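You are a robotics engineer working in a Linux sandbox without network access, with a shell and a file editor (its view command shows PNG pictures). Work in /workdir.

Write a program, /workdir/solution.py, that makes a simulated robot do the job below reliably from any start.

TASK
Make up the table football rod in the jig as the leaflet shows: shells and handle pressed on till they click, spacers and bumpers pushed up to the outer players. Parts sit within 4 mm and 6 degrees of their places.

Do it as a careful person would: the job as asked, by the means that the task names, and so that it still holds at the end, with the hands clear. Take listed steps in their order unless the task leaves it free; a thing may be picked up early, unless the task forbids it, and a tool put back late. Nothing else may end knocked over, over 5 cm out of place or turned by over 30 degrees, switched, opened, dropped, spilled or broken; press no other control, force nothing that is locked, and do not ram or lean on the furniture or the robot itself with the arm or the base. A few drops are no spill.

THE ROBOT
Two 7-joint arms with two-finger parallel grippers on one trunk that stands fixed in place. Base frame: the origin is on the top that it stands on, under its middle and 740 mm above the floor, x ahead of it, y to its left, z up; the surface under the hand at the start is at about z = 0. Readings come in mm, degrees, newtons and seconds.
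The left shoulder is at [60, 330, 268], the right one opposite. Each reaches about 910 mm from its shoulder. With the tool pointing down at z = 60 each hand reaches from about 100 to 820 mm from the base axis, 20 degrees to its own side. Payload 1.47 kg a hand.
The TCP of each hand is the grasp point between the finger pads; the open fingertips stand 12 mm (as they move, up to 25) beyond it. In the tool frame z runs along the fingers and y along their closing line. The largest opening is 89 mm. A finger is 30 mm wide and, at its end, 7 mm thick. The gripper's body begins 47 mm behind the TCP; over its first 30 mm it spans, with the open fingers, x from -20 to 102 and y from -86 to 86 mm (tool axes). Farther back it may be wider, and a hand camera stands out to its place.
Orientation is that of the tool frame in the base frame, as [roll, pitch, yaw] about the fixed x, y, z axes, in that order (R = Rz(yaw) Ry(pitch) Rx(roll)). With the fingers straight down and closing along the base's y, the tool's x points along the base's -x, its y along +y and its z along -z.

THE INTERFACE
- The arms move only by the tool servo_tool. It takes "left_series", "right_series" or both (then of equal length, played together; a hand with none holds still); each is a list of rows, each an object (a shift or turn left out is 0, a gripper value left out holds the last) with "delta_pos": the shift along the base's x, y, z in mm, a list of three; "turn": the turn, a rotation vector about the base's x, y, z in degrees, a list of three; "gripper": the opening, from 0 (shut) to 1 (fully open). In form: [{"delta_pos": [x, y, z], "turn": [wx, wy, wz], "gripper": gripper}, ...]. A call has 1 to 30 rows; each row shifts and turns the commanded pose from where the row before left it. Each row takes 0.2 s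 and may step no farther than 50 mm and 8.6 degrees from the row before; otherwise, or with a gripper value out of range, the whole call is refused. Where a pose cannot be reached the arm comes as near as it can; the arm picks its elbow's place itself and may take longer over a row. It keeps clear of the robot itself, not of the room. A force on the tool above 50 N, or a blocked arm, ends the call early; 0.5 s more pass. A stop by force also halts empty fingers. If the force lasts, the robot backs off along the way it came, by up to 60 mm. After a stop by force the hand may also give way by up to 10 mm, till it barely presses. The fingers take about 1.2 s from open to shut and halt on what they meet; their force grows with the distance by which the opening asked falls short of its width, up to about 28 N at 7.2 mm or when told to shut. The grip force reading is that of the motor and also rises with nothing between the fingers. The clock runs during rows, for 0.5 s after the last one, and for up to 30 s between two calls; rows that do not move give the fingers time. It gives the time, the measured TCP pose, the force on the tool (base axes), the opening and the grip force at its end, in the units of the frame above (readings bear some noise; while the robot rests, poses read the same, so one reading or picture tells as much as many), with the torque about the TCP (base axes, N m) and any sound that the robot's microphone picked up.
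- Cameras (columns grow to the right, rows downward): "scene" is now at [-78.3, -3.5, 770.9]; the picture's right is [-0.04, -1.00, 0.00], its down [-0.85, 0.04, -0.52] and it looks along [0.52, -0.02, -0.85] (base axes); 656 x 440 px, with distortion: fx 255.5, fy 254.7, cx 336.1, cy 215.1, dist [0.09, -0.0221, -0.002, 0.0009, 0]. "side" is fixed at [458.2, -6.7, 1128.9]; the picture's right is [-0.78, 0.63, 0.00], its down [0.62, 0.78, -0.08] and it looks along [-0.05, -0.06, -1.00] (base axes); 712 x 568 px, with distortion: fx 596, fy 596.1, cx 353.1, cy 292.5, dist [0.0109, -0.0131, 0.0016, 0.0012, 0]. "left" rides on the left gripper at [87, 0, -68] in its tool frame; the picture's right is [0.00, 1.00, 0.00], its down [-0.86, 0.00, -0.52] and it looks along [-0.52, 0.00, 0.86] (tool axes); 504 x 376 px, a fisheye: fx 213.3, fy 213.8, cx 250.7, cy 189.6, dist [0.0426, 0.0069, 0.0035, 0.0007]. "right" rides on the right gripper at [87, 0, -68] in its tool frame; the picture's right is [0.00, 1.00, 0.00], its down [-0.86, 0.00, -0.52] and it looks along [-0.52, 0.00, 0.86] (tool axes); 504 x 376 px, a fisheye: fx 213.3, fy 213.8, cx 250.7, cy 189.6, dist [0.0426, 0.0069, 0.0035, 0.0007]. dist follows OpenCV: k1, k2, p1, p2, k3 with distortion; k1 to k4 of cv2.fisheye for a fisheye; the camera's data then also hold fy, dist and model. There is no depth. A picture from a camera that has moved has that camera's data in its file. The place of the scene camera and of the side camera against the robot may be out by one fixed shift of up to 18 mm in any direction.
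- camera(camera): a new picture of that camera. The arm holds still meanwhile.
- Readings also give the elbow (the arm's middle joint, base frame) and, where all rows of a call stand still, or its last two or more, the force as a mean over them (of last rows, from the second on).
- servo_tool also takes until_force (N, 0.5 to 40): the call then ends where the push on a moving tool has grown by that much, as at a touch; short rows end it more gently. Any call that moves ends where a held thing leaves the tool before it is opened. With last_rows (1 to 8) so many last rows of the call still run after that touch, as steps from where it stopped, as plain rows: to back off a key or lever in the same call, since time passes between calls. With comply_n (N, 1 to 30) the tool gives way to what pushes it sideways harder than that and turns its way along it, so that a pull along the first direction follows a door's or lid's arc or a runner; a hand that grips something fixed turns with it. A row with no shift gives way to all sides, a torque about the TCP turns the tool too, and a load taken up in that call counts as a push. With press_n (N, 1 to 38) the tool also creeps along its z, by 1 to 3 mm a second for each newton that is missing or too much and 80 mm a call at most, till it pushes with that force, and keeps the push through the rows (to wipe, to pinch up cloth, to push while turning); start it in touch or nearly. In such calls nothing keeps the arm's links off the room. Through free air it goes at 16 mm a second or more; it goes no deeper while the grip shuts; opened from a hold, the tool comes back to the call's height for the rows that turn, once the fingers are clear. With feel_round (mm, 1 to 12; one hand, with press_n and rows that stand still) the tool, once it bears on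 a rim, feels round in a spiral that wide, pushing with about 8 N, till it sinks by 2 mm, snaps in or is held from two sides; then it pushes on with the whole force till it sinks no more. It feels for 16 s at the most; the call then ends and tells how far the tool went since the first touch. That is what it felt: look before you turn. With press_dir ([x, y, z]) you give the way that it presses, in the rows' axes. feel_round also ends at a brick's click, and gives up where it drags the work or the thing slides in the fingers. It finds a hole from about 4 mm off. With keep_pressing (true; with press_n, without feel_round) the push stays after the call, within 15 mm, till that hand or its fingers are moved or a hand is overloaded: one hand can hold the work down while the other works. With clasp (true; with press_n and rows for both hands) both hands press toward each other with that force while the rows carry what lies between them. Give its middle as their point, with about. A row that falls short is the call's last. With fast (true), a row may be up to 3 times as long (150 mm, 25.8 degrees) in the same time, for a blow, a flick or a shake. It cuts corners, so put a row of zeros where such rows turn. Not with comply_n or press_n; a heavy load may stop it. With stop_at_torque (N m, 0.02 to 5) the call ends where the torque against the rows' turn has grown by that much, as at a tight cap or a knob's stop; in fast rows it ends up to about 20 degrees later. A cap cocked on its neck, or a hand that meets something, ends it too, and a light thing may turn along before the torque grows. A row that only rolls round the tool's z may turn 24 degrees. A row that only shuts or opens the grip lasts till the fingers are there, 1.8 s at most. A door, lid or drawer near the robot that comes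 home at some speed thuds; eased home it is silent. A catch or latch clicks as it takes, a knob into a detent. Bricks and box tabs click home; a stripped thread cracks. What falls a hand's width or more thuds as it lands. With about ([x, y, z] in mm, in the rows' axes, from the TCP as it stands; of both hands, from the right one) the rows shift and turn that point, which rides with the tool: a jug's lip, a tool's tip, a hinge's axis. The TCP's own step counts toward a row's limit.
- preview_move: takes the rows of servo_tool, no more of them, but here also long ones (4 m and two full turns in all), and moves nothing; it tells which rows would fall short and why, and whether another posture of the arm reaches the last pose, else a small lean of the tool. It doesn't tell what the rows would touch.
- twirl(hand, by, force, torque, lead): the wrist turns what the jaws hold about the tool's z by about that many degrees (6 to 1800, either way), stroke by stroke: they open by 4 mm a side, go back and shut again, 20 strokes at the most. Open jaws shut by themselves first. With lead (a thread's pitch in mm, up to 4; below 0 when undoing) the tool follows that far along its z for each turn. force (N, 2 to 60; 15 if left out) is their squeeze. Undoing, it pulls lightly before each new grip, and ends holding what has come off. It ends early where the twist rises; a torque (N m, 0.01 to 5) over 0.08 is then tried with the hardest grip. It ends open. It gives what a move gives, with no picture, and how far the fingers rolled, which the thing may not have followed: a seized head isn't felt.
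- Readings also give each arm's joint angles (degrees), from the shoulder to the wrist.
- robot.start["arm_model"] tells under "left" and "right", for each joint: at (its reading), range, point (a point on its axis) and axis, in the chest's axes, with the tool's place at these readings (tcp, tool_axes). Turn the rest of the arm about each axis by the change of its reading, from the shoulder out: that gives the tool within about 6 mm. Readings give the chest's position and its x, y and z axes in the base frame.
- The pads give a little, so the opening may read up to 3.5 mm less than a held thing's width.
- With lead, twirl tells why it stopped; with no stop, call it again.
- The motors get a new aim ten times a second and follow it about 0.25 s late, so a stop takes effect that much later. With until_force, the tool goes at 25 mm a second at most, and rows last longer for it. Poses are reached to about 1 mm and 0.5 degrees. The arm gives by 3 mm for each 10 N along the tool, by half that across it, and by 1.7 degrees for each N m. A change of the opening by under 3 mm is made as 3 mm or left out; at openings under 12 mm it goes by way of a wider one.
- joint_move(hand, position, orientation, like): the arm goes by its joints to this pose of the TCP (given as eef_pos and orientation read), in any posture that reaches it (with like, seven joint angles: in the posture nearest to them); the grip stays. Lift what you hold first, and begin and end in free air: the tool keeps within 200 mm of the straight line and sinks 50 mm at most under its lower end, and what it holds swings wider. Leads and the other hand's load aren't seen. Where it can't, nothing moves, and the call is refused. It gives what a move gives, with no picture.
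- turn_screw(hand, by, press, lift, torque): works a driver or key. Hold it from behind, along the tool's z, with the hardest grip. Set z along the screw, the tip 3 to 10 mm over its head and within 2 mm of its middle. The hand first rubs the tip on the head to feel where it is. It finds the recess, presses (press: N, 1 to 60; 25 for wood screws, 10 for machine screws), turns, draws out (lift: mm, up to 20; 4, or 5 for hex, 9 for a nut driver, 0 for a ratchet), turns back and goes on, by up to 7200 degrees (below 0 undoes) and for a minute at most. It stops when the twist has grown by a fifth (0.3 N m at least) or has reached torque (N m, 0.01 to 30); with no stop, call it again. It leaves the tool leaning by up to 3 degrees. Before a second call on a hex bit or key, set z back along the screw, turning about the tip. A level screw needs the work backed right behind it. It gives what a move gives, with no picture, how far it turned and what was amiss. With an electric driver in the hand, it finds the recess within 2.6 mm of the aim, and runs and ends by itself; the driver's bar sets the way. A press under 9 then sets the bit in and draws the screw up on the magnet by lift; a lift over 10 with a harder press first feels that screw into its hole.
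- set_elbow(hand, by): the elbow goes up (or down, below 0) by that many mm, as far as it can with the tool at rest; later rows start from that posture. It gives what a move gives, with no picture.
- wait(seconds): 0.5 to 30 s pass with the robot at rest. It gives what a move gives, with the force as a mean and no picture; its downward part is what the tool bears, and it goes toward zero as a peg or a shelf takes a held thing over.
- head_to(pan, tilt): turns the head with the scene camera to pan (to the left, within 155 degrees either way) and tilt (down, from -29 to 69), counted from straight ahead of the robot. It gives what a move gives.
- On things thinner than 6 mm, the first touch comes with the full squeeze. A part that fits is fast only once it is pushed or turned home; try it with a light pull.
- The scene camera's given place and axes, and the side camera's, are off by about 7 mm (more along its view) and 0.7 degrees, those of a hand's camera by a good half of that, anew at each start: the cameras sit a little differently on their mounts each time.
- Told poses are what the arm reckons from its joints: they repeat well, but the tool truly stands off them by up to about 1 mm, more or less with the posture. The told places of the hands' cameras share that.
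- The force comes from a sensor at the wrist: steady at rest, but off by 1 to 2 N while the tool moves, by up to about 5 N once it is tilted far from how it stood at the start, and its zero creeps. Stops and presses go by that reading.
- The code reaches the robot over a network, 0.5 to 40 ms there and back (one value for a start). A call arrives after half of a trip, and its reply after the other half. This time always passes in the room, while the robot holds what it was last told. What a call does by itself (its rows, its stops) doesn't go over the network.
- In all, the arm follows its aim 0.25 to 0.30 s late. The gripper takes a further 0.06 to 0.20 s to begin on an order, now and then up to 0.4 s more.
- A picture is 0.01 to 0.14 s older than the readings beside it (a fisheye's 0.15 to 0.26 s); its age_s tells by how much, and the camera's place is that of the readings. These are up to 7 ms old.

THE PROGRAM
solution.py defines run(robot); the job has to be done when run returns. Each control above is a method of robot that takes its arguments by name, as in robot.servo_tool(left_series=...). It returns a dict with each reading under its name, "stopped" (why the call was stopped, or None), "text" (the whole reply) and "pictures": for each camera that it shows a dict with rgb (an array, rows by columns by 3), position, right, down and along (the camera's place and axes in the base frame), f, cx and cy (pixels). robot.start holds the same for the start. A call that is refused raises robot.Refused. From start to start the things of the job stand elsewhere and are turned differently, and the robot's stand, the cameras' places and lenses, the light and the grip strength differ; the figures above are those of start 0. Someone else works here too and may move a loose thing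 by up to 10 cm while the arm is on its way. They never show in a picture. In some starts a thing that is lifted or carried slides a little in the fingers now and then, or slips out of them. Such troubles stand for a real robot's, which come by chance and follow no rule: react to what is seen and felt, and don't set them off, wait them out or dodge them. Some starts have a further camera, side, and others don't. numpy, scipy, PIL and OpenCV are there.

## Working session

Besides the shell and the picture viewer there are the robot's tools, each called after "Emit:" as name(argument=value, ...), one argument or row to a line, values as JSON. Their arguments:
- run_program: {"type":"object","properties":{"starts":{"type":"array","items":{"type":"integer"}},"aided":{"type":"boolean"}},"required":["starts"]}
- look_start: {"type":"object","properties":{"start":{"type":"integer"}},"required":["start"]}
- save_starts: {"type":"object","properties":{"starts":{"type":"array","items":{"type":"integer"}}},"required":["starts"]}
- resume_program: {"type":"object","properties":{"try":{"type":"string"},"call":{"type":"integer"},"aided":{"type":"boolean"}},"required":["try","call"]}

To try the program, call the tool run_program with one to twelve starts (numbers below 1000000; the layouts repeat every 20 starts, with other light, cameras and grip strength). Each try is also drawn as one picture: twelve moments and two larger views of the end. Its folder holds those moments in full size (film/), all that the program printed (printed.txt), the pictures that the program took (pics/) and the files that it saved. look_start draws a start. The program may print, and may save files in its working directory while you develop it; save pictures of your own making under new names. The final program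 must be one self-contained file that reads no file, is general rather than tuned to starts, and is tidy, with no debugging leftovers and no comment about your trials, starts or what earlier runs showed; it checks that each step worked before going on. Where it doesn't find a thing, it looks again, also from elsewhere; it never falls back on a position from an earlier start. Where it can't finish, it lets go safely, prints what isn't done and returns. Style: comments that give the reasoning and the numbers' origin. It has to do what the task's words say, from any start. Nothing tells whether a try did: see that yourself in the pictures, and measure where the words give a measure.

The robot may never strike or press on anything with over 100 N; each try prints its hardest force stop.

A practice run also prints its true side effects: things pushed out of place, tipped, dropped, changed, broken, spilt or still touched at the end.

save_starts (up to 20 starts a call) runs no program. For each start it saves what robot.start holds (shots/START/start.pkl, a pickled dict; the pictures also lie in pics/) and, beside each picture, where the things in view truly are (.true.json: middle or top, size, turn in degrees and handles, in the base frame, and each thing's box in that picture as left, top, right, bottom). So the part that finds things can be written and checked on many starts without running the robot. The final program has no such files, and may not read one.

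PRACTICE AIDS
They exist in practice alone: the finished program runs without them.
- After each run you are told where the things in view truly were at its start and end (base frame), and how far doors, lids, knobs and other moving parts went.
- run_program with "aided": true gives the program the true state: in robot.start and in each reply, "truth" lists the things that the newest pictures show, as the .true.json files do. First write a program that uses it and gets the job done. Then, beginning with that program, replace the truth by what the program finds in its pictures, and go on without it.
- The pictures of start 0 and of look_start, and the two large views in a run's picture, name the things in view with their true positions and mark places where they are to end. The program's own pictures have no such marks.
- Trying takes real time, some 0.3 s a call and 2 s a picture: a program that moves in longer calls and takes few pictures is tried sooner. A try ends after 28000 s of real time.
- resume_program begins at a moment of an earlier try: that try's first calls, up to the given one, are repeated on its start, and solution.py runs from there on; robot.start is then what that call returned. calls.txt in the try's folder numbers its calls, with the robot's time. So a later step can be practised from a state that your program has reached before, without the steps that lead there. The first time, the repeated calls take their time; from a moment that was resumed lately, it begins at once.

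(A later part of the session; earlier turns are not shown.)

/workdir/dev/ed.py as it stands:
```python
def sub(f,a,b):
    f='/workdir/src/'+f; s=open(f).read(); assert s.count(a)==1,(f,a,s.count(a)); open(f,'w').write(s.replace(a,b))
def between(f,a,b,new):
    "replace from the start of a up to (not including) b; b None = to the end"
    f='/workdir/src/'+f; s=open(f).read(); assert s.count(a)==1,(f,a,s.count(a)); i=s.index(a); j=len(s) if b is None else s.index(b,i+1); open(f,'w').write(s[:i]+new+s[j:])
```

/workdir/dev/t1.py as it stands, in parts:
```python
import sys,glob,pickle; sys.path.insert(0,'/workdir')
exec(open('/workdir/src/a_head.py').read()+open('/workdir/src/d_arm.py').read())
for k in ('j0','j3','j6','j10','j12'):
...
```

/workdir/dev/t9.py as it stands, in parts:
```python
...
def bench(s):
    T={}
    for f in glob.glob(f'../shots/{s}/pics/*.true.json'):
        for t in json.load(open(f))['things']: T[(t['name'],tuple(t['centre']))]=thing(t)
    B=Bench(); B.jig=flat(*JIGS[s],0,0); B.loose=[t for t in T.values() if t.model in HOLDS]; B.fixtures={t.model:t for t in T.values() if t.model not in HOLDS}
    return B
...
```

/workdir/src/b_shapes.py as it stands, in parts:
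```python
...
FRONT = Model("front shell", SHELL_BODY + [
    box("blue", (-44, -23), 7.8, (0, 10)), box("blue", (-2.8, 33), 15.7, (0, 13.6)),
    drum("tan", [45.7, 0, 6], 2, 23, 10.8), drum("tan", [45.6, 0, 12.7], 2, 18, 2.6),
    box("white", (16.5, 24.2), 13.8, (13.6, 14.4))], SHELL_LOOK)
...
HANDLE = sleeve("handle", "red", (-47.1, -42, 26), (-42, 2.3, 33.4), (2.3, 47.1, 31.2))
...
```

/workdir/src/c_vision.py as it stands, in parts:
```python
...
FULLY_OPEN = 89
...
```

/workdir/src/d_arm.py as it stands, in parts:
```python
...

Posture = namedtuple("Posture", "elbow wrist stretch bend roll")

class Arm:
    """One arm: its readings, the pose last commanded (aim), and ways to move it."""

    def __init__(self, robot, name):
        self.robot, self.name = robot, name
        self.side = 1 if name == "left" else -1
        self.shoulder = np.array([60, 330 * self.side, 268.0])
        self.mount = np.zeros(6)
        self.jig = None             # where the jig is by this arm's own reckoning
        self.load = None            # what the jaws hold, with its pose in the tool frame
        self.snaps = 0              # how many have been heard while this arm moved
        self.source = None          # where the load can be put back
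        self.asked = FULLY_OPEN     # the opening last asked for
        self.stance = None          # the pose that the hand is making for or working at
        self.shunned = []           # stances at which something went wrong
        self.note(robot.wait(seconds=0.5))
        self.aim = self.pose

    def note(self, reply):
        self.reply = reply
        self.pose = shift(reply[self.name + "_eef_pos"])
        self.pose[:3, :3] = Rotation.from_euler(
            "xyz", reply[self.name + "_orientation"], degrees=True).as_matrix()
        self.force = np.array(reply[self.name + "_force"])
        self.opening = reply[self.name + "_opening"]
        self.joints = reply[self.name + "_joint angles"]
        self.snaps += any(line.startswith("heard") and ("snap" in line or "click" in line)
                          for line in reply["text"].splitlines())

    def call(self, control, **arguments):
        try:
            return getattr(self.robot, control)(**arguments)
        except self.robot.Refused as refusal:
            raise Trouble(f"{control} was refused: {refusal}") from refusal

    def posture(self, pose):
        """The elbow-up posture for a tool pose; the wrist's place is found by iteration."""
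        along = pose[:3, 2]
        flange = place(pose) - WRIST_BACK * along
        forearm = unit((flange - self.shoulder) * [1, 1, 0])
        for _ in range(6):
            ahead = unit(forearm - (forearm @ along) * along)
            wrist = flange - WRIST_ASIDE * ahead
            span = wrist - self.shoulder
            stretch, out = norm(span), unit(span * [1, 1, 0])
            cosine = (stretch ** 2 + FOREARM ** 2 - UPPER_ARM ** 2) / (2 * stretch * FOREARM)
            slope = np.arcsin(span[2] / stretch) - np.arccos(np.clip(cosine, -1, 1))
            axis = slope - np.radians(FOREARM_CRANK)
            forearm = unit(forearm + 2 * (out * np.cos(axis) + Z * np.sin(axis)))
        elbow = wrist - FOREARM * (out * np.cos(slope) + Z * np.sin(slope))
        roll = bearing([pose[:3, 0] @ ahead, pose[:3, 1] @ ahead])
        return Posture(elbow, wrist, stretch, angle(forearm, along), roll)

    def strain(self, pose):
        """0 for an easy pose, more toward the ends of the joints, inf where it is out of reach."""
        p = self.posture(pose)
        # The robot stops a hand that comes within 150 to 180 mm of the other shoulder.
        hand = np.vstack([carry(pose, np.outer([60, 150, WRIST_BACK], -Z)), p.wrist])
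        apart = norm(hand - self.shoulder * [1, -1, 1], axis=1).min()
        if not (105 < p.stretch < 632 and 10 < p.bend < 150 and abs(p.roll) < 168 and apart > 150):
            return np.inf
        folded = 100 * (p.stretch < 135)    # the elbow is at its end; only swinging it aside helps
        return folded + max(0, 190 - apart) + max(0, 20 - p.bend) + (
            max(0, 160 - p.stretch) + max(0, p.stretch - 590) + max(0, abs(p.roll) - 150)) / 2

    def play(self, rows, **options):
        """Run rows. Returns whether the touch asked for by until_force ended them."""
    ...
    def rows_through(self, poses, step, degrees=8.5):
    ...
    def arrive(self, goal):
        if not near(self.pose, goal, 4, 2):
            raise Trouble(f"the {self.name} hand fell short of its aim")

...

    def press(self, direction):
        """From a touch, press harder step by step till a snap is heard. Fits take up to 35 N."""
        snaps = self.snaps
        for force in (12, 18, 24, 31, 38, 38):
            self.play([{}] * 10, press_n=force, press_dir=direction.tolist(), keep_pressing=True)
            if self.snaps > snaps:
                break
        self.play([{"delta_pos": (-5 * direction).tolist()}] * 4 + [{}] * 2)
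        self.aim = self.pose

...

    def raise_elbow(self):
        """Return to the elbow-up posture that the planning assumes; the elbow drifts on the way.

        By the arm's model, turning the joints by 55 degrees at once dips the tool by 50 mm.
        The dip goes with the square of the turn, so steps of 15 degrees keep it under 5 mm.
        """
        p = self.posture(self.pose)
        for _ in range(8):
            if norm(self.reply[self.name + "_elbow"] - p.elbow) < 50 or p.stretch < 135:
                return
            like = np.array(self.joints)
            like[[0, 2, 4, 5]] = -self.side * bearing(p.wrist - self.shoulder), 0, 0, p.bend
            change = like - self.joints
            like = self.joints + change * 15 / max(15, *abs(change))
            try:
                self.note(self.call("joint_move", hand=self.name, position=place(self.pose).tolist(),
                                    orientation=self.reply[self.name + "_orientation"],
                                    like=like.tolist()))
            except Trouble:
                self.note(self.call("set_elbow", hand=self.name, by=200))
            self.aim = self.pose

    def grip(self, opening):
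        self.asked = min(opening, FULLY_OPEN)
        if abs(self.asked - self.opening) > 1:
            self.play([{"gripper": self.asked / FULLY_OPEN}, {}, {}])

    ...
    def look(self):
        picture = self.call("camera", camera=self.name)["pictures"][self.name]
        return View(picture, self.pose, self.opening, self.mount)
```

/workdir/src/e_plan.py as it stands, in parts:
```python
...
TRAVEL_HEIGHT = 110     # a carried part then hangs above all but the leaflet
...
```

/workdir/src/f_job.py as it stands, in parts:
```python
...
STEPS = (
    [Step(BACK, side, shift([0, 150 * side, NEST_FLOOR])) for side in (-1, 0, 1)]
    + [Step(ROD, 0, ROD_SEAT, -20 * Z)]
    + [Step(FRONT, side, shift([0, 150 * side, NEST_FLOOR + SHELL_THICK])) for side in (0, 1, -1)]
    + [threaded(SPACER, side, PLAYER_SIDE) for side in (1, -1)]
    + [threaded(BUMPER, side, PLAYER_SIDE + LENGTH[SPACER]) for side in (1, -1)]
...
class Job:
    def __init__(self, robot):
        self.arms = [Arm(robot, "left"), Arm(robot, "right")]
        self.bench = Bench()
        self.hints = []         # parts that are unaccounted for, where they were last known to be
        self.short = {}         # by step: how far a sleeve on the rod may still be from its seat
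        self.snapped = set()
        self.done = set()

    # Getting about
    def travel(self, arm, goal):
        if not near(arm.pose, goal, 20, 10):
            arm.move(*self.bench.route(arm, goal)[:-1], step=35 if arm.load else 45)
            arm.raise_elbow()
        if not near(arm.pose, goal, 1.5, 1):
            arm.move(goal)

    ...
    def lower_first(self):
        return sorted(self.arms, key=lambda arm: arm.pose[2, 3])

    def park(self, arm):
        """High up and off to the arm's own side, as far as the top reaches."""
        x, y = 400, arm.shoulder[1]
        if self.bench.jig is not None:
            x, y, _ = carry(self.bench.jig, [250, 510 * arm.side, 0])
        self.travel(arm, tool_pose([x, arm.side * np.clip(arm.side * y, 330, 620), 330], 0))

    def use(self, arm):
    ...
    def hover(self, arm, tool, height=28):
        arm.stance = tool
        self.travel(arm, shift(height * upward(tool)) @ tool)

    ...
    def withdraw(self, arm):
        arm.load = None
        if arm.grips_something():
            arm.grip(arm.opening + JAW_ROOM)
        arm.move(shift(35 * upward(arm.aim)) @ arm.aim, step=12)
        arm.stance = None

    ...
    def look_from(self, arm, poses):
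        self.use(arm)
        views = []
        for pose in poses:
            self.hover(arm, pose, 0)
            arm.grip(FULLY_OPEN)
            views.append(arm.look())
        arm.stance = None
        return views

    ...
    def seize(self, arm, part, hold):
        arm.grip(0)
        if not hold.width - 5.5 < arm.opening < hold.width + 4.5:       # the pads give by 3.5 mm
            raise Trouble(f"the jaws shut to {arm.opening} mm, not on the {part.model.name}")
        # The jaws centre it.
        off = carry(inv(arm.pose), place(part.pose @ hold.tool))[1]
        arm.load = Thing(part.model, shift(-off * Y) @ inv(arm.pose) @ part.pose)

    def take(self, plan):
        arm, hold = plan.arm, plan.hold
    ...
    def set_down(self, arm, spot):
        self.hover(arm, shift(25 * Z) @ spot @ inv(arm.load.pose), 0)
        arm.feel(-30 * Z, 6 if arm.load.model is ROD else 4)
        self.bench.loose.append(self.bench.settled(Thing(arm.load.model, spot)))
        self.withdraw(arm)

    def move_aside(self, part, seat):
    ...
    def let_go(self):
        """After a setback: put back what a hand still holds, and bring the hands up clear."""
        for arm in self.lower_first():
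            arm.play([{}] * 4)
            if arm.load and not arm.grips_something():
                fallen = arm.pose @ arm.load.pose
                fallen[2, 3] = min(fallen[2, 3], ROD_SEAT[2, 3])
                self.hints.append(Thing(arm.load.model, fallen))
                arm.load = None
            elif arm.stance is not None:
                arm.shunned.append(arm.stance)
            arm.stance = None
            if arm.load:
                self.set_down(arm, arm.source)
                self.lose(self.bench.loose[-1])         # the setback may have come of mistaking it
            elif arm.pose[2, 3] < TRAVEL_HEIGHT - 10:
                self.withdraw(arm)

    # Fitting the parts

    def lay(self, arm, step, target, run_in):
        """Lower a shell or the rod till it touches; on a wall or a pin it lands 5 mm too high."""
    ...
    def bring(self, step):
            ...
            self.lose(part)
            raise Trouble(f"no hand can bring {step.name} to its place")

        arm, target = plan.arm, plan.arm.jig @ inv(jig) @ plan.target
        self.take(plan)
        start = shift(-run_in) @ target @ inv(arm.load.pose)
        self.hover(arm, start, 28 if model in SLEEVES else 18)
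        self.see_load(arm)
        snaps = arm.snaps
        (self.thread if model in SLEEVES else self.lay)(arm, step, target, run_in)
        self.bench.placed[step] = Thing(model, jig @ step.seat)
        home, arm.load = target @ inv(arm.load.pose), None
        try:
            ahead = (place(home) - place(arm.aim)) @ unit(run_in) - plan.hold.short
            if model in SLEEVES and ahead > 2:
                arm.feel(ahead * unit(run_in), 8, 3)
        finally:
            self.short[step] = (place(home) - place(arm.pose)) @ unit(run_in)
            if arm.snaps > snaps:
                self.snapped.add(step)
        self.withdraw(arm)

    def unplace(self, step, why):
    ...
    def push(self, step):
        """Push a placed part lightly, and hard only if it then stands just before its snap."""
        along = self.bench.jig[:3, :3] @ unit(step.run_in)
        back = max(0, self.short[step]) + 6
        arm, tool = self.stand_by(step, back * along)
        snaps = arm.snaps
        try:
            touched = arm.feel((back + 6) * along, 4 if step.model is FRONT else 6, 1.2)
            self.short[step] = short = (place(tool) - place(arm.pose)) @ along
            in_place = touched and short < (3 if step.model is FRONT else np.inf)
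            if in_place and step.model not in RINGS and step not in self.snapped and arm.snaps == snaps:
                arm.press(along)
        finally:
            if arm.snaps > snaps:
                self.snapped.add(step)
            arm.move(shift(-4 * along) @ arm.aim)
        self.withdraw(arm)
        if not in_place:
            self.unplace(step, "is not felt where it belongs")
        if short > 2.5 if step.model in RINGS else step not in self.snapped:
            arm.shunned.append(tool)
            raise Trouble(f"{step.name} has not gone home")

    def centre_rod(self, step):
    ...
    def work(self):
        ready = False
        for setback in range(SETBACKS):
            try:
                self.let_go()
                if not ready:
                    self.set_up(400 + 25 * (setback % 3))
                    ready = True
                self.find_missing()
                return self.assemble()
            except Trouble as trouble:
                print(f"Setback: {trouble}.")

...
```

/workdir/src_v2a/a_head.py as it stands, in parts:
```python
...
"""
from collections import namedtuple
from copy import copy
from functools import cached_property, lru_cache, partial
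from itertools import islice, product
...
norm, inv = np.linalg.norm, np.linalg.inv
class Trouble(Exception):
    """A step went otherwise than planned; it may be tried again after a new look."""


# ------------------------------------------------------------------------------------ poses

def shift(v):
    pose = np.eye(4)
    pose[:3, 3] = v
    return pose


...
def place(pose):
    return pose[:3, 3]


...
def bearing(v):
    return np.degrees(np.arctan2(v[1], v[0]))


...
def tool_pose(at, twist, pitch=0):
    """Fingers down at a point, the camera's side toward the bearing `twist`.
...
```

```bash
cd /workdir/dev; cp -r ../src ../src_v2b; cat > _e.py <<'E'
from ed import *
sub('a_head.py','''from collections import namedtuple
''','''from collections import namedtuple
from contextlib import suppress
''')
sub('a_head.py','''after a new look."""

''','''after a new look."""


class FellShort(Trouble):
    """An arm stopped on its way without having touched anything."""

''')
# snaps: one listener
sub('d_arm.py','''    def __init__(self, robot, name):
        self.robot, self.name = robot, name
''','''    def __init__(self, robot, name, on_snap):
        self.robot, self.name, self.on_snap = robot, name, on_snap
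''')
sub('d_arm.py','''        self.snaps = 0              # how many have been heard while this arm moved
''','')
sub('d_arm.py','''        self.snaps += any(line.startswith("heard") and ("snap" in line or "click" in line)
                          for line in reply["text"].splitlines())
''','''        if any(line.startswith("heard") and ("snap" in line or "click" in line)
               for line in reply["text"].splitlines()):
            self.on_snap()
''')
between('d_arm.py','    def press(self, direction):','        self.play([{"delta_pos": (-5','''    def press(self, direction, snapped):
        """From a touch, press harder step by step till it has snapped. Fits take up to 35 N."""
        for force in (12, 18, 24, 31, 38, 38):
            if not snapped():
                self.play([{}] * 10, press_n=force, press_dir=direction.tolist(), keep_pressing=True)
''')
sub('d_arm.py','raise Trouble(f"the {self.name} hand fell short','raise FellShort(f"the {self.name} hand fell short')
sub('d_arm.py','''        if not (105 < p.stretch < 632 and 10 < p.bend < 150 and abs(p.roll) < 168 and apart > 150):
''','''        if not (105 < p.stretch < 632 and 10 < p.bend < 150 and abs(p.roll) < 168 and apart > 150
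                and -90 < self.side * p.heading < 125):     # else the arm is round its own column
''')
sub('d_arm.py','"elbow wrist stretch bend roll"','"elbow wrist heading stretch bend roll"')
sub('d_arm.py','Posture(elbow, wrist, stretch,','Posture(elbow, wrist, bearing(out), stretch,')
between('d_arm.py','    def raise_elbow(self):','    def grip(self','''    def swing(self, goal, most=360):
        """Go to a pose by the joints, turning them so far at most toward the elbow-up posture."""
        p, like = self.posture(goal), np.array(self.joints)
        like[[0, 2, 4, 5]] = -self.side * p.heading, 0, 0, p.bend
        change = like - self.joints
        angles = Rotation.from_matrix(goal[:3, :3]).as_euler("xyz", degrees=True)
        self.note(self.call(
            "joint_move", hand=self.name, position=place(goal).tolist(), orientation=angles.tolist(),
            like=(self.joints + change * most / max(most, *abs(change))).tolist()))
        self.aim = self.pose

    def raise_elbow(self):
        """Return to the elbow-up posture that the planning assumes; the elbow drifts on the way.

        By the arm's model, turning the joints by 55 degrees at once dips the tool by 50 mm.
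        The dip goes with the square of the turn, so steps of 15 degrees keep it under 5 mm.
        """
        p = self.posture(self.pose)
        for _ in range(8):
            if norm(self.reply[self.name + "_elbow"] - p.elbow) < 50 or p.stretch < 135:
                return
            try:
                self.swing(self.pose, 15)
            except Trouble:
                self.note(self.call("set_elbow", hand=self.name, by=200))
                self.aim = self.pose

''')
sub('f_job.py','''        self.arms = [Arm(robot, "left"), Arm(robot, "right")]
        self.bench''','''        self.bench''')
sub('f_job.py','''        self.snapped = set()
        self.done = set()
''','''        self.latest = STEPS[0]  # the step whose part was brought last
        self.snapped = set()
        self.done = set()
        self.arms = [Arm(robot, name, self.hear_snap) for name in ("left", "right")]

    def hear_snap(self):
        if self.latest.model in (FRONT, HANDLE):
            self.snapped.add(self.latest)
''')
sub('f_job.py','''        self.travel(arm, tool_pose([x, arm.side * np.clip(arm.side * y, 330, 620), 330], 0))
''','''        goal = tool_pose([x, arm.side * np.clip(arm.side * y, 330, 620), 330], 0)
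        try:
            self.travel(arm, goal)
        except FellShort:       # a cornered arm gets out by its joints, which may dip it by 50 mm
            arm.play(arm.rows_through([shift((330 - arm.aim[2, 3]) * Z) @ arm.aim], 30))
            if arm.pose[2, 3] < TRAVEL_HEIGHT + 30:
                raise
            arm.swing(goal)
''')
sub('f_job.py','''            self.hover(arm, pose, 0)
            arm.grip(FULLY_OPEN)
''','''            with suppress(FellShort):       # a picture from where the hand got to will do
                self.hover(arm, pose, 0)
            arm.grip(FULLY_OPEN)
''')
sub('f_job.py','''        arm.grip(0)
        if not hold.width - 5.5 < arm.opening < hold.width + 4.5:       # the pads give by 3.5 mm
            raise Trouble(f"the jaws shut to {arm.opening} mm, not on the {part.model.name}")
''','''        try:
            arm.grip(0)
            if not hold.width - 5.5 < arm.opening < hold.width + 4.5:   # the pads give by 3.5 mm
                raise Trouble(f"the jaws shut to {arm.opening} mm, not on the {part.model.name}")
        except Trouble:
            arm.grip(max(arm.opening, hold.width) + hold.room)
            raise
''')
sub('f_job.py','''put back what a hand still holds, and bring the hands up clear.''','''put back what a hand still holds, and park the hands.''')
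sub('f_job.py','''            elif arm.pose[2, 3] < TRAVEL_HEIGHT - 10:
                self.withdraw(arm)
''','''            elif arm.pose[2, 3] < TRAVEL_HEIGHT - 10:
                with suppress(FellShort):
                    self.withdraw(arm)
            if self.bench.jig is not None:
                self.park(arm)
''')
sub('f_job.py','''        snaps = arm.snaps
        (self.thread''','''        self.latest = step
        (self.thread''')
sub('f_job.py','''            if arm.snaps > snaps:
                self.snapped.add(step)
        self.withdraw(arm)
''','''        self.withdraw(arm)
''')
sub('f_job.py','''        snaps = arm.snaps
        try:
            touched''','''        try:
            touched''')
sub('f_job.py','''step not in self.snapped and arm.snaps == snaps:
                arm.press(along)
        finally:
            if arm.snaps > snaps:
                self.snapped.add(step)
''','''step not in self.snapped:
                arm.press(along, lambda: step in self.snapped)
        finally:
''')
sub('f_job.py','''                self.let_go()
                for arm in self.lower_first():
                    self.park(arm)
                return
''','''                return self.let_go()
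''')
E
python3 _e.py; cd ..; ./mk.sh; grep -n "snaps" src/*.py; cd dev; (for s in 15 16 17 9; do python3 t9.py $s & done; wait) | cut -c1-700
```

```text
15 114 Lba:53(105/12>0/12) Lba:24(-35/0>180/0) Lba:23(132/0>0/0) Rro:13(90/0>90/0)pR77/90/0 Rfr:32(118/0>0/0)pR76/90/0 Rfr:52(-55/12>180/12)pL66/-45/0 STAGE[Rfr:102(59/24>45/24)[ 224. -344.]] Rfr:64(45/24>0/24)pR72/45/12 Lsp:51(-90/0>-90/20)pL85/-90/20 Rsp:207(0/0>0/40)pR89/90/30 Rbu:44(-90/0>-90/20)pL83/-90/20 Rbu:195(0/0>0/50)pR116/90/60 Rha:142(90/0>90/30)pR82/-90/30
9 118 Lba:27(10/0>0/0) Lba:24(-12/0>0/0) Lba:18(-134/0>0/0) Rro:15(90/0>90/0)pR73/90/0 Rfr:21(-159/0>0/0)S20pR70/45/0 Rfr:39(-30/0>180/0)pL87/-45/0 Rfr:44(-27/12>0/12)pR71/0/12 Lsp:22(-92/0>-90/0)pL86/-90/0 Rsp:32(88/0>90/10)pR73/90/10 Lbu:22(-92/0>-90/0)pL83/-90/0 Rbu:30(88/0>90/10)pR73/90/10 Rha:28(88/0>90/0)pR66/-90/0
16 136 STAGE[Lba:68(67/24>-90/24)[257. 379.]] Lba:53(90/12>0/12) Lba:25(116/0>0/0) Rba:23(-6/0>0/0) STAGE[Rfr:15(-35/0>-90/0)[ 425. -413.]] STAGE[Rfr:14(-61/0>-45/0)[ 392. -551.]] Rro:14(93/0>90/0)pR77/90/0 Rfr:28(90/0>0/0)pR76/90/0 Rfr:28(-35/0>180/0)pL66/-45/0 Rfr:75(-45/24>0/24)pR72/45/12 Lsp:50(-86/0>-90/20)pL85/-90/20 Rsp:209(4/0>0/40)pR89/90/30 Rbu:44(-86/0>-90/20)pL83/-90/20 Rbu:204(4/0>0/40)pR144/0/30 Rha:144(94/0>90/30)pR82/-90/30
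17 138 Lba:30(174/0>0/0) Lba:27(-158/0>0/0) Lba:38(-74/12>0/12) STAGE[Rfr:33(-25/0>-90/0)[ 358. -344.]] Lro:15(-92/0>-90/0)pL66/-90/0 Rfr:26(102/0>0/0)pL63/-45/0 Lfr:60(-50/12>0/12)pL71/0/12 Rfr:25(90/0>0/0)pL80/-45/0 Lsp:31(-90/0>-90/10)pL74/-90/10 Rsp:23(90/0>90/0)pL88/90/0 Lbu:30(-90/0>-90/10)pL71/-90/0 Rbu:20(90/0>90/0)pL91/90/0 Rha:27(90/0>90/0)pR79/90/0
```

Emit:
run_program(
  starts=[55,56,57,58,59,40,44,46,75,76,77,38],
  aided=true,
)

```text
start 55: the program ran to its end; ended at 1262 s after 714 calls; force stops 0; side effects: none; picture: runs/027_start55/film.png
truly, at the start (base frame, mm): player back shell middle [361.0, 347.0, 10.0], turned 42.0 degrees; player back shell middle [351.0, 143.0, 10.0], turned 55.0 degrees; player back shell middle [259.0, 414.0, 10.0], turned 15.0 degrees; steel rod middle [245.0, -68.0, 30.0], turned 0.0 degrees; nylon spacer middle [324.0, -9.0, 22.0], turned 90.0 degrees; rubber bumper middle [323.0, -64.0, 25.0], turned 90.0 degrees; nylon spacer middle [321.0, -284.0, 22.0], turned 90.0 degrees; rubber bumper middle [321.0, -339.0, 25.0], turned 90.0 degrees; player front shell middle [196.0, -340.0, 7.0], turned -31.0 degrees; player front shell middle [476.0, -490.0, 7.0], turned 28.0 degrees; player front shell middle [152.0, -479.0, 7.0], turned 35.0 degrees; rod handle middle [322.0, -176.0, 27.0], turned -90.0 degrees; leaflet middle [535.0, -97.0, 133.0], turned -88.0 degrees; rod rest middle [246.0, -65.0, 16.0], turned -90.0 degrees; grooved batten middle [322.0, -174.0, 6.0], turned -90.0 degrees
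truly, at the end (base frame, mm): player back shell middle [140.0, 109.0, 34.0], turned -90.0 degrees; player back shell middle [140.0, -39.0, 34.0], turned -90.0 degrees; player back shell middle [141.0, -189.0, 34.0], turned -90.0 degrees; steel rod middle [155.0, -72.0, 38.0], turned 0.0 degrees; nylon spacer middle [154.0, 132.0, 37.0], turned -180.0 degrees; rubber bumper middle [154.0, 151.0, 37.0], turned -180.0 degrees; nylon spacer middle [156.0, -211.0, 37.0], turned -180.0 degrees; rubber bumper middle [156.0, -230.0, 37.0], turned -180.0 degrees; player front shell middle [141.0, -189.0, 45.0], turned -90.0 degrees; player front shell middle [140.0, -39.0, 45.0], turned -90.0 degrees; player front shell middle [139.0, 109.0, 45.0], turned -90.0 degrees; rod handle middle [156.0, -342.0, 38.0], turned -180.0 degrees
Setback: the right bumper does not go over the rod's end.
The rod is made up.

start 56: the program ran to its end; ended at 4444 s after 2499 calls; force stops 0; side effects: none; picture: runs/027_start56/film.png
truly, at the start (base frame, mm): player back shell middle [394.0, 198.0, 10.0], turned 26.0 degrees; player back shell middle [208.0, 387.0, 10.0], turned 157.0 degrees; player back shell middle [235.0, 242.0, 10.0], turned -96.0 degrees; steel rod middle [273.0, -109.0, 30.0], turned 3.0 degrees; nylon spacer middle [342.0, 42.0, 22.0], turned 94.0 degrees; rubber bumper middle [346.0, -13.0, 25.0], turned 94.0 degrees; nylon spacer middle [361.0, -233.0, 22.0], turned 94.0 degrees; rubber bumper middle [365.0, -288.0, 25.0], turned 94.0 degrees; player front shell middle [274.0, -396.0, 7.0], turned 55.0 degrees; player front shell middle [435.0, -424.0, 7.0], turned 55.0 degrees; player front shell middle [390.0, -592.0,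 7.0], turned -151.0 degrees; rod handle middle [353.0, -125.0, 27.0], turned -86.0 degrees; leaflet middle [529.0, -124.0, 133.0], turned -92.0 degrees; grooved batten middle [353.0, -123.0, 6.0], turned -86.0 degrees; rod rest middle [273.0, -106.0, 16.0], turned -87.0 degrees
truly, at the end (base frame, mm): player back shell middle [140.0, -41.0, 34.0], turned -90.0 degrees; player back shell middle [140.0, -190.0, 34.0], turned -90.0 degrees; player back shell middle [140.0, 110.0, 34.0], turned -90.0 degrees; steel rod middle [273.0, -109.0, 30.0], turned 3.0 degrees; nylon spacer middle [342.0, 42.0, 22.0], turned 94.0 degrees; rubber bumper middle [346.0, -13.0, 25.0], turned 94.0 degrees; nylon spacer middle [361.0, -233.0, 22.0], turned 94.0 degrees; rubber bumper middle [365.0, -288.0, 25.0], turned 94.0 degrees; player front shell middle [274.0, -396.0, 7.0], turned 55.0 degrees; player front shell middle [426.0, -414.0, 7.0], turned 0.0 degrees; player front shell middle [392.0, -579.0, 7.0], turned -67.0 degrees; rod handle middle [353.0, -125.0, 27.0], turned -86.0 degrees
Setback: the rod can't be got into a hold that fits its seat.
Setback: the rod can't be got into a hold that fits its seat.
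Setback: stopped in row 2 (right hand): the held thing left the tool; 
Setback: the rod can't be got into a hold that fits its seat.
Setback: the rod can't be got into a hold that fits its seat.
Setback: a front shell does not lie where it did.
Setback: stopped in row 5 (right hand): the held thing left the tool; 
Setback: the rod can't be got into a hold that fits its seat.
Setback: the rod can't be got into a hold that fits its seat.
Setback: the rod can't be got into a hold that fits its seat.
Setback: the rod can't be got into a hold that fits its seat.
Setback: the rod can't be got into a hold that fits its seat.
Setback: the rod can't be got into a hold that fits its seat.
Setback: the rod can't be got into a hold that fits its seat.
Setback: the rod can't be got into a hold that fits its seat.
Setback: the rod can't be got into a hold that fits its seat.
Setback: the rod can't be got into a hold that fits its seat.
Setback: the rod can't be got into a hold that fits its seat.
Setback: the rod can't be got into a hold that fits its seat.
Setback: stopped in row 5 (right hand): the held thing left the tool; 
Not done, or not made sure of: the rod, the middle front shell, the le

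start 57: the program ran to its end; ended at 1301 s after 722 calls; force stops 0; side effects: none; picture: runs/027_start57/film.png
truly, at the start (base frame, mm): player back shell middle [152.0, 583.0, 10.0], turned 112.0 degrees; player back shell middle [263.0, 477.0, 10.0], turned -164.0 degrees; player back shell middle [407.0, 533.0, 10.0], turned 84.0 degrees; steel rod middle [374.0, 133.0, 30.0], turned -2.0 degrees; nylon spacer middle [456.0, 349.0, 22.0], turned 90.0 degrees; rubber bumper middle [457.0, 294.0, 25.0], turned 90.0 degrees; nylon spacer middle [458.0, 74.0, 22.0], turned 90.0 degrees; rubber bumper middle [458.0, 19.0, 25.0], turned 90.0 degrees; player front shell middle [344.0, -393.0, 7.0], turned 65.0 degrees; player front shell middle [397.0, -185.0, 7.0], turned 12.0 degrees; player front shell middle [224.0, -236.0, 7.0], turned -140.0 degrees; rod handle middle [457.0, 182.0, 27.0], turned -90.0 degrees; rod rest middle [374.0, 136.0, 16.0], turned -92.0 degrees; grooved batten middle [457.0, 184.0, 6.0], turned -90.0 degrees; leaflet middle [630.0, 161.0, 133.0], turned -84.0 degrees
truly, at the end (base frame, mm): player back shell middle [241.0, 211.0, 34.0], turned -90.0 degrees; player back shell middle [240.0, 359.0, 34.0], turned -90.0 degrees; player back shell middle [241.0, 61.0, 34.0], turned -90.0 degrees; steel rod middle [255.0, 179.0, 38.0], turned 0.0 degrees; nylon spacer middle [254.0, 382.0, 37.0], turned -180.0 degrees; rubber bumper middle [254.0, 401.0, 37.0], turned -180.0 degrees; nylon spacer middle [256.0, 39.0, 37.0], turned -180.0 degrees; rubber bumper middle [256.0, 20.0, 37.0], turned -2.0 degrees; player front shell middle [241.0, 61.0, 45.0], turned -90.0 degrees; player front shell middle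 [240.0, 211.0, 45.0], turned -90.0 degrees; player front shell middle [240.0, 359.0, 45.0], turned -90.0 degrees; rod handle middle [256.0, -91.0, 38.0], turned -180.0 degrees
Setback: stopped in row 5 (left hand): the held thing left the tool; t
Setback: stopped in row 6 (left hand): the held thing left the tool; t
Setback: stopped in row 5 (right hand): the held thing left the tool; 
The rod is made up.

start 58: the program ran to its end; ended at 957 s after 534 calls; force stops 0; side effects: none; picture: runs/027_start58/film.png
truly, at the start (base frame, mm): player back shell middle [530.0, 160.0, 10.0], turned -4.0 degrees; player back shell middle [336.0, 159.0, 10.0], turned 121.0 degrees; player back shell middle [346.0, 295.0, 10.0], turned -88.0 degrees; steel rod middle [361.0, -209.0, 30.0], turned 1.0 degrees; nylon spacer middle [422.0, -26.0, 22.0], turned 93.0 degrees; rubber bumper middle [426.0, -81.0, 25.0], turned 93.0 degrees; nylon spacer middle [439.0, -301.0, 22.0], turned 93.0 degrees; rubber bumper middle [442.0, -356.0, 25.0], turned 93.0 degrees; player front shell middle [336.0, -530.0, 7.0], turned -154.0 degrees; player front shell middle [464.0, -662.0, 7.0], turned -48.0 degrees; player front shell middle [474.0, -493.0, 7.0], turned 140.0 degrees; rod handle middle [433.0, -193.0, 27.0], turned -87.0 degrees; leaflet middle [614.0, -141.0, 133.0], turned -98.0 degrees; grooved batten middle [432.0, -191.0, 6.0], turned -87.0 degrees; rod rest middle [362.0, -207.0, 16.0], turned -89.0 degrees
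truly, at the end (base frame, mm): player back shell middle [240.0, -289.0, 34.0], turned -90.0 degrees; player back shell middle [240.0, -139.0, 34.0], turned -90.0 degrees; player back shell middle [240.0, 9.0, 34.0], turned -90.0 degrees; steel rod middle [255.0, -172.0, 38.0], turned 0.0 degrees; nylon spacer middle [255.0, 32.0, 37.0], turned -180.0 degrees; rubber bumper middle [255.0, 51.0, 37.0], turned 0.0 degrees; nylon spacer middle [255.0, -311.0, 37.0], turned -180.0 degrees; rubber bumper middle [255.0, -330.0, 37.0], turned -180.0 degrees; player front shell middle [240.0, -289.0, 45.0], turned -90.0 degrees; player front shell middle [240.0, -139.0, 45.0], turned -90.0 degrees; player front shell middle [240.0, 9.0, 45.0], turned -90.0 degrees; rod handle middle [255.0, -442.0, 38.0], turned 0.0 degrees
The rod is made up.

start 59: the program ran to its end; ended at 890 s after 493 calls; force stops 0; side effects: none; picture: runs/027_start59/film.png
truly, at the start (base frame, mm): player back shell middle [459.0, 440.0, 10.0], turned -72.0 degrees; player back shell middle [501.0, 304.0, 10.0], turned 5.0 degrees; player back shell middle [396.0, 316.0, 10.0], turned 126.0 degrees; steel rod middle [374.0, -43.0, 30.0], turned -2.0 degrees; nylon spacer middle [490.0, 149.0, 22.0], turned 82.0 degrees; rubber bumper middle [482.0, 95.0, 25.0], turned 82.0 degrees; nylon spacer middle [451.0, -123.0, 22.0], turned 82.0 degrees; rubber bumper middle [443.0, -177.0, 25.0], turned 82.0 degrees; player front shell middle [343.0, -255.0, 7.0], turned -43.0 degrees; player front shell middle [541.0, -320.0, 7.0], turned 175.0 degrees; player front shell middle [396.0, -404.0, 7.0], turned -38.0 degrees; rod handle middle [466.0, -16.0, 27.0],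 turned -98.0 degrees; rod rest middle [375.0, -40.0, 16.0], turned -92.0 degrees; leaflet middle [635.0, -21.0, 133.0], turned -92.0 degrees; grooved batten middle [467.0, -14.0, 6.0], turned -98.0 degrees
truly, at the end (base frame, mm): player back shell middle [241.0, 159.0, 34.0], turned -90.0 degrees; player back shell middle [240.0, -139.0, 34.0], turned -90.0 degrees; player back shell middle [241.0, 11.0, 34.0], turned -90.0 degrees; steel rod middle [255.0, -22.0, 38.0], turned 0.0 degrees; nylon spacer middle [256.0, 182.0, 37.0], turned 180.0 degrees; rubber bumper middle [256.0, 201.0, 37.0], turned 180.0 degrees; nylon spacer middle [254.0, -161.0, 37.0], turned -180.0 degrees; rubber bumper middle [254.0, -180.0, 37.0], turned 180.0 degrees; player front shell middle [240.0, 11.0, 45.0], turned -90.0 degrees; player front shell middle [240.0, 159.0, 45.0], turned -90.0 degrees; player front shell middle [240.0, -139.0, 45.0], turned -90.0 degrees; rod handle middle [253.0, -292.0, 38.0], turned 180.0 degrees
The rod is made up.

start 40: the program ran to its end; ended at 1031 s after 567 calls; force stops 0; side effects: none; picture: runs/027_start40/film.png
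truly, at the start (base frame, mm): player back shell middle [306.0, 343.0, 10.0], turned -144.0 degrees; player back shell middle [551.0, 305.0, 10.0], turned 172.0 degrees; player back shell middle [246.0, 196.0, 10.0], turned 16.0 degrees; steel rod middle [366.0, -87.0, 30.0], turned -3.0 degrees; nylon spacer middle [438.0, 7.0, 22.0], turned 90.0 degrees; rubber bumper middle [438.0, -48.0, 25.0], turned 90.0 degrees; nylon spacer middle [436.0, -268.0, 22.0], turned 90.0 degrees; rubber bumper middle [435.0, -323.0, 25.0], turned 90.0 degrees; player front shell middle [251.0, -425.0, 7.0], turned 17.0 degrees; player front shell middle [560.0, -392.0, 7.0], turned -102.0 degrees; player front shell middle [392.0, -526.0, 7.0], turned -180.0 degrees; rod handle middle [437.0, -160.0, 27.0], turned -90.0 degrees; leaflet middle [588.0, -62.0, 133.0], turned -87.0 degrees; grooved batten middle [437.0, -158.0, 6.0], turned -90.0 degrees; rod rest middle [367.0, -85.0, 16.0], turned -93.0 degrees
truly, at the end (base frame, mm): player back shell middle [240.0, 59.0, 34.0], turned -90.0 degrees; player back shell middle [241.0, -239.0, 34.0], turned -90.0 degrees; player back shell middle [240.0, -89.0, 34.0], turned -90.0 degrees; steel rod middle [255.0, -123.0, 38.0], turned -180.0 degrees; nylon spacer middle [255.0, 82.0, 37.0], turned -180.0 degrees; rubber bumper middle [255.0, 101.0, 37.0], turned 0.0 degrees; nylon spacer middle [255.0, -261.0, 37.0], turned 180.0 degrees; rubber bumper middle [255.0, -280.0, 37.0], turned 180.0 degrees; player front shell middle [240.0, -89.0, 45.0], turned -90.0 degrees; player front shell middle [240.0, 59.0, 45.0], turned -90.0 degrees; player front shell middle [240.0, -239.0, 45.0], turned -90.0 degrees; rod handle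 middle [255.0, -393.0, 38.0], turned 180.0 degrees
Setback: stopped in row 5 (right hand): the held thing left the tool; 
Setback: stopped in row 5 (right hand): the held thing left the tool; 
The rod is made up.

start 44: the program ran to its end; ended at 932 s after 530 calls; force stops 0; side effects: none; picture: runs/027_start44/film.png
truly, at the start (base frame, mm): player back shell middle [520.0, 152.0, 10.0], turned 57.0 degrees; player back shell middle [338.0, 237.0, 10.0], turned 91.0 degrees; player back shell middle [480.0, 273.0, 10.0], turned -84.0 degrees; steel rod middle [355.0, -118.0, 30.0], turned -1.0 degrees; nylon spacer middle [448.0, 58.0, 22.0], turned 92.0 degrees; rubber bumper middle [451.0, 3.0, 25.0], turned 92.0 degrees; nylon spacer middle [459.0, -217.0, 22.0], turned 92.0 degrees; rubber bumper middle [461.0, -272.0, 25.0], turned 92.0 degrees; player front shell middle [266.0, -511.0, 7.0], turned -71.0 degrees; player front shell middle [340.0, -343.0, 7.0], turned -154.0 degrees; player front shell middle [444.0, -572.0, 7.0], turned -123.0 degrees; rod handle middle [455.0, -109.0, 27.0], turned -88.0 degrees; leaflet middle [619.0, -200.0, 133.0], turned -84.0 degrees; rod rest middle [356.0, -115.0, 16.0], turned -91.0 degrees; grooved batten middle [455.0, -107.0, 6.0], turned -88.0 degrees
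truly, at the end (base frame, mm): player back shell middle [240.0, -239.0, 34.0], turned -90.0 degrees; player back shell middle [240.0, 59.0, 34.0], turned -90.0 degrees; player back shell middle [240.0, -89.0, 34.0], turned -90.0 degrees; steel rod middle [255.0, -122.0, 38.0], turned 0.0 degrees; nylon spacer middle [255.0, 82.0, 37.0], turned 180.0 degrees; rubber bumper middle [255.0, 101.0, 37.0], turned 0.0 degrees; nylon spacer middle [255.0, -261.0, 37.0], turned 180.0 degrees; rubber bumper middle [255.0, -280.0, 37.0], turned 180.0 degrees; player front shell middle [240.0, -239.0, 45.0], turned -90.0 degrees; player front shell middle [240.0, -89.0, 45.0], turned -90.0 degrees; player front shell middle [240.0, 59.0, 45.0], turned -90.0 degrees; rod handle middle [255.0, -393.0, 38.0], turned 180.0 degrees
The rod is made up.

start 46: the program ran to its end; ended at 973 s after 530 calls; force stops 0; side effects: none; picture: runs/027_start46/film.png
truly, at the start (base frame, mm): player back shell middle [188.0, 269.0, 10.0], turned 59.0 degrees; player back shell middle [481.0, 239.0, 10.0], turned -99.0 degrees; player back shell middle [498.0, 339.0, 10.0], turned 147.0 degrees; steel rod middle [352.0, -18.0, 30.0], turned -2.0 degrees; nylon spacer middle [462.0, 115.0, 22.0], turned 96.0 degrees; rubber bumper middle [468.0, 60.0, 25.0], turned 96.0 degrees; nylon spacer middle [491.0, -158.0, 22.0], turned 96.0 degrees; rubber bumper middle [497.0, -213.0, 25.0], turned 96.0 degrees; player front shell middle [488.0, -326.0, 7.0], turned -109.0 degrees; player front shell middle [290.0, -309.0, 7.0], turned 106.0 degrees; player front shell middle [307.0, -415.0, 7.0], turned -151.0 degrees; rod handle middle [480.0, -51.0, 27.0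], turned -84.0 degrees; grooved batten middle [480.0, -49.0, 6.0], turned -84.0 degrees; rod rest middle [353.0, -16.0, 16.0], turned -92.0 degrees; leaflet middle [647.0, -25.0, 133.0], turned -92.0 degrees
truly, at the end (base frame, mm): player back shell middle [240.0, 10.0, 34.0], turned -90.0 degrees; player back shell middle [240.0, -139.0, 34.0], turned -90.0 degrees; player back shell middle [240.0, 159.0, 34.0], turned -90.0 degrees; steel rod middle [255.0, -22.0, 38.0], turned 0.0 degrees; nylon spacer middle [255.0, 182.0, 37.0], turned 180.0 degrees; rubber bumper middle [255.0, 201.0, 37.0], turned 180.0 degrees; nylon spacer middle [254.0, -161.0, 37.0], turned 180.0 degrees; rubber bumper middle [254.0, -180.0, 37.0], turned 180.0 degrees; player front shell middle [240.0, 159.0, 45.0], turned -90.0 degrees; player front shell middle [240.0, 10.0, 45.0], turned -90.0 degrees; player front shell middle [240.0, -139.0, 45.0], turned -90.0 degrees; rod handle middle [254.0, -292.0, 38.0], turned 180.0 degrees
Setback: a back shell does not lie where it did.
The rod is made up.

start 75: the program ran to its end; ended at 1064 s after 604 calls; force stops 0; side effects: none; picture: runs/027_start75/film.png
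truly, at the start (base frame, mm): player back shell middle [361.0, 347.0, 10.0], turned 42.0 degrees; player back shell middle [351.0, 143.0, 10.0], turned 55.0 degrees; player back shell middle [259.0, 414.0, 10.0], turned 15.0 degrees; steel rod middle [245.0, -68.0, 30.0], turned 0.0 degrees; nylon spacer middle [324.0, -9.0, 22.0], turned 90.0 degrees; rubber bumper middle [323.0, -64.0, 25.0], turned 90.0 degrees; nylon spacer middle [321.0, -284.0, 22.0], turned 90.0 degrees; rubber bumper middle [321.0, -339.0, 25.0], turned 90.0 degrees; player front shell middle [196.0, -340.0, 7.0], turned -31.0 degrees; player front shell middle [476.0, -490.0, 7.0], turned 28.0 degrees; player front shell middle [152.0, -479.0, 7.0], turned 35.0 degrees; rod handle middle [322.0, -176.0, 27.0], turned -90.0 degrees; leaflet middle [535.0, -97.0, 133.0], turned -88.0 degrees; rod rest middle [246.0, -65.0, 16.0], turned -90.0 degrees; grooved batten middle [322.0, -174.0, 6.0], turned -90.0 degrees
truly, at the end (base frame, mm): player back shell middle [140.0, 109.0, 34.0], turned -90.0 degrees; player back shell middle [140.0, -39.0, 34.0], turned -90.0 degrees; player back shell middle [141.0, -189.0, 34.0], turned -90.0 degrees; steel rod middle [155.0, -72.0, 38.0], turned 0.0 degrees; nylon spacer middle [154.0, 132.0, 37.0], turned -180.0 degrees; rubber bumper middle [154.0, 151.0, 37.0], turned -180.0 degrees; nylon spacer middle [156.0, -211.0, 37.0], turned -180.0 degrees; rubber bumper middle [156.0, -230.0, 37.0], turned 180.0 degrees; player front shell middle [141.0, -189.0, 45.0], turned -90.0 degrees; player front shell middle [140.0, -39.0, 45.0], turned -90.0 degrees; player front shell middle [139.0, 109.0, 45.0], turned -90.0 degrees; rod handle middle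 [156.0, -342.0, 38.0], turned -180.0 degrees
The rod is made up.

start 76: the program ran to its end; ended at 1207 s after 688 calls; force stops 0; side effects: none; picture: runs/027_start76/film.png
truly, at the start (base frame, mm): player back shell middle [394.0, 198.0, 10.0], turned 26.0 degrees; player back shell middle [208.0, 387.0, 10.0], turned 157.0 degrees; player back shell middle [235.0, 242.0, 10.0], turned -96.0 degrees; steel rod middle [273.0, -109.0, 30.0], turned 3.0 degrees; nylon spacer middle [342.0, 42.0, 22.0], turned 94.0 degrees; rubber bumper middle [346.0, -13.0, 25.0], turned 94.0 degrees; nylon spacer middle [361.0, -233.0, 22.0], turned 94.0 degrees; rubber bumper middle [365.0, -288.0, 25.0], turned 94.0 degrees; player front shell middle [274.0, -396.0, 7.0], turned 55.0 degrees; player front shell middle [435.0, -424.0, 7.0], turned 55.0 degrees; player front shell middle [390.0, -592.0, 7.0], turned -151.0 degrees; rod handle middle [353.0, -125.0, 27.0], turned -86.0 degrees; leaflet middle [529.0, -124.0, 133.0], turned -92.0 degrees; grooved batten middle [353.0, -123.0, 6.0], turned -86.0 degrees; rod rest middle [273.0, -106.0, 16.0], turned -87.0 degrees
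truly, at the end (base frame, mm): player back shell middle [140.0, -39.0, 34.0], turned -90.0 degrees; player back shell middle [141.0, -189.0, 34.0], turned -90.0 degrees; player back shell middle [140.0, 109.0, 34.0], turned -90.0 degrees; steel rod middle [155.0, -72.0, 38.0], turned 0.0 degrees; nylon spacer middle [154.0, 132.0, 37.0], turned -180.0 degrees; rubber bumper middle [154.0, 151.0, 37.0], turned -180.0 degrees; nylon spacer middle [155.0, -211.0, 37.0], turned 180.0 degrees; rubber bumper middle [155.0, -230.0, 37.0], turned 180.0 degrees; player front shell middle [139.0, 109.0, 45.0], turned -90.0 degrees; player front shell middle [140.0, -39.0, 45.0], turned -90.0 degrees; player front shell middle [140.0, -189.0, 45.0], turned -90.0 degrees; rod handle middle [156.0, -342.0, 38.0], turned -180.0 degrees
Setback: stopped in row 5 (left hand): the held thing left the tool; t
Setback: the right hand fell short of its aim.
The rod is made up.

start 77: the program ran to its end; ended at 1016 s after 583 calls; force stops 0; side effects: none; picture: runs/027_start77/film.png
truly, at the start (base frame, mm): player back shell middle [152.0, 583.0, 10.0], turned 112.0 degrees; player back shell middle [263.0, 477.0, 10.0], turned -164.0 degrees; player back shell middle [407.0, 533.0, 10.0], turned 84.0 degrees; steel rod middle [374.0, 133.0, 30.0], turned -2.0 degrees; nylon spacer middle [457.0, 349.0, 22.0], turned 90.0 degrees; rubber bumper middle [457.0, 294.0, 25.0], turned 90.0 degrees; nylon spacer middle [458.0, 74.0, 22.0], turned 90.0 degrees; rubber bumper middle [458.0, 19.0, 25.0], turned 90.0 degrees; player front shell middle [344.0, -393.0, 7.0], turned 65.0 degrees; player front shell middle [397.0, -185.0, 7.0], turned 12.0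 degrees; player front shell middle [224.0, -236.0, 7.0], turned -140.0 degrees; rod handle middle [457.0, 182.0, 27.0], turned -90.0 degrees; leaflet middle [630.0, 161.0, 133.0], turned -84.0 degrees; rod rest middle [374.0, 135.0, 16.0], turned -92.0 degrees; grooved batten middle [457.0, 184.0, 6.0], turned -90.0 degrees
truly, at the end (base frame, mm): player back shell middle [241.0, 211.0, 34.0], turned -90.0 degrees; player back shell middle [241.0, 359.0, 34.0], turned -90.0 degrees; player back shell middle [241.0, 61.0, 34.0], turned -90.0 degrees; steel rod middle [256.0, 177.0, 38.0], turned 0.0 degrees; nylon spacer middle [256.0, 382.0, 37.0], turned 180.0 degrees; rubber bumper middle [256.0, 401.0, 37.0], turned 180.0 degrees; nylon spacer middle [256.0, 39.0, 37.0], turned -180.0 degrees; rubber bumper middle [256.0, 20.0, 37.0], turned 0.0 degrees; player front shell middle [241.0, 61.0, 45.0], turned -90.0 degrees; player front shell middle [241.0, 211.0, 45.0], turned -90.0 degrees; player front shell middle [241.0, 359.0, 45.0], turned -90.0 degrees; rod handle middle [256.0, -93.0, 38.0], turned 180.0 degrees
The rod is made up.

start 38: the program ran to its end; ended at 1020 s after 560 calls; force stops 0; side effects: none; picture: runs/027_start38/film.png
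truly, at the start (base frame, mm): player back shell middle [530.0, 160.0, 10.0], turned -4.0 degrees; player back shell middle [336.0, 159.0, 10.0], turned 121.0 degrees; player back shell middle [346.0, 295.0, 10.0], turned -88.0 degrees; steel rod middle [361.0, -209.0, 30.0], turned 1.0 degrees; nylon spacer middle [422.0, -26.0, 22.0], turned 93.0 degrees; rubber bumper middle [426.0, -81.0, 25.0], turned 93.0 degrees; nylon spacer middle [439.0, -301.0, 22.0], turned 93.0 degrees; rubber bumper middle [442.0, -356.0, 25.0], turned 93.0 degrees; player front shell middle [336.0, -530.0, 7.0], turned -154.0 degrees; player front shell middle [464.0, -662.0, 7.0], turned -48.0 degrees; player front shell middle [474.0, -493.0, 7.0], turned 140.0 degrees; rod handle middle [433.0, -193.0, 27.0], turned -87.0 degrees; leaflet middle [614.0, -141.0, 133.0], turned -98.0 degrees; grooved batten middle [432.0, -191.0, 6.0], turned -87.0 degrees; rod rest middle [362.0, -207.0, 16.0], turned -89.0 degrees
truly, at the end (base frame, mm): player back shell middle [240.0, -289.0, 34.0], turned -90.0 degrees; player back shell middle [240.0, -140.0, 34.0], turned -90.0 degrees; player back shell middle [240.0, 9.0, 34.0], turned -90.0 degrees; steel rod middle [255.0, -172.0, 38.0], turned 0.0 degrees; nylon spacer middle [255.0, 32.0, 37.0], turned 0.0 degrees; rubber bumper middle [255.0, 51.0, 37.0], turned 0.0 degrees; nylon spacer middle [255.0, -311.0, 37.0], turned 180.0 degrees; rubber bumper middle [255.0, -330.0, 37.0], turned 180.0 degrees; player front shell middle [240.0, -289.0, 45.0], turned -90.0 degrees; player front shell middle [240.0, -140.0, 45.0], turned -90.0 degrees; player front shell middle [240.0, 9.0, 45.0], turned -90.0 degrees; rod handle middle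 [255.0, -442.0, 38.0], turned 0.0 degrees
Setback: a back shell does not lie where it did.
The rod is made up.
```

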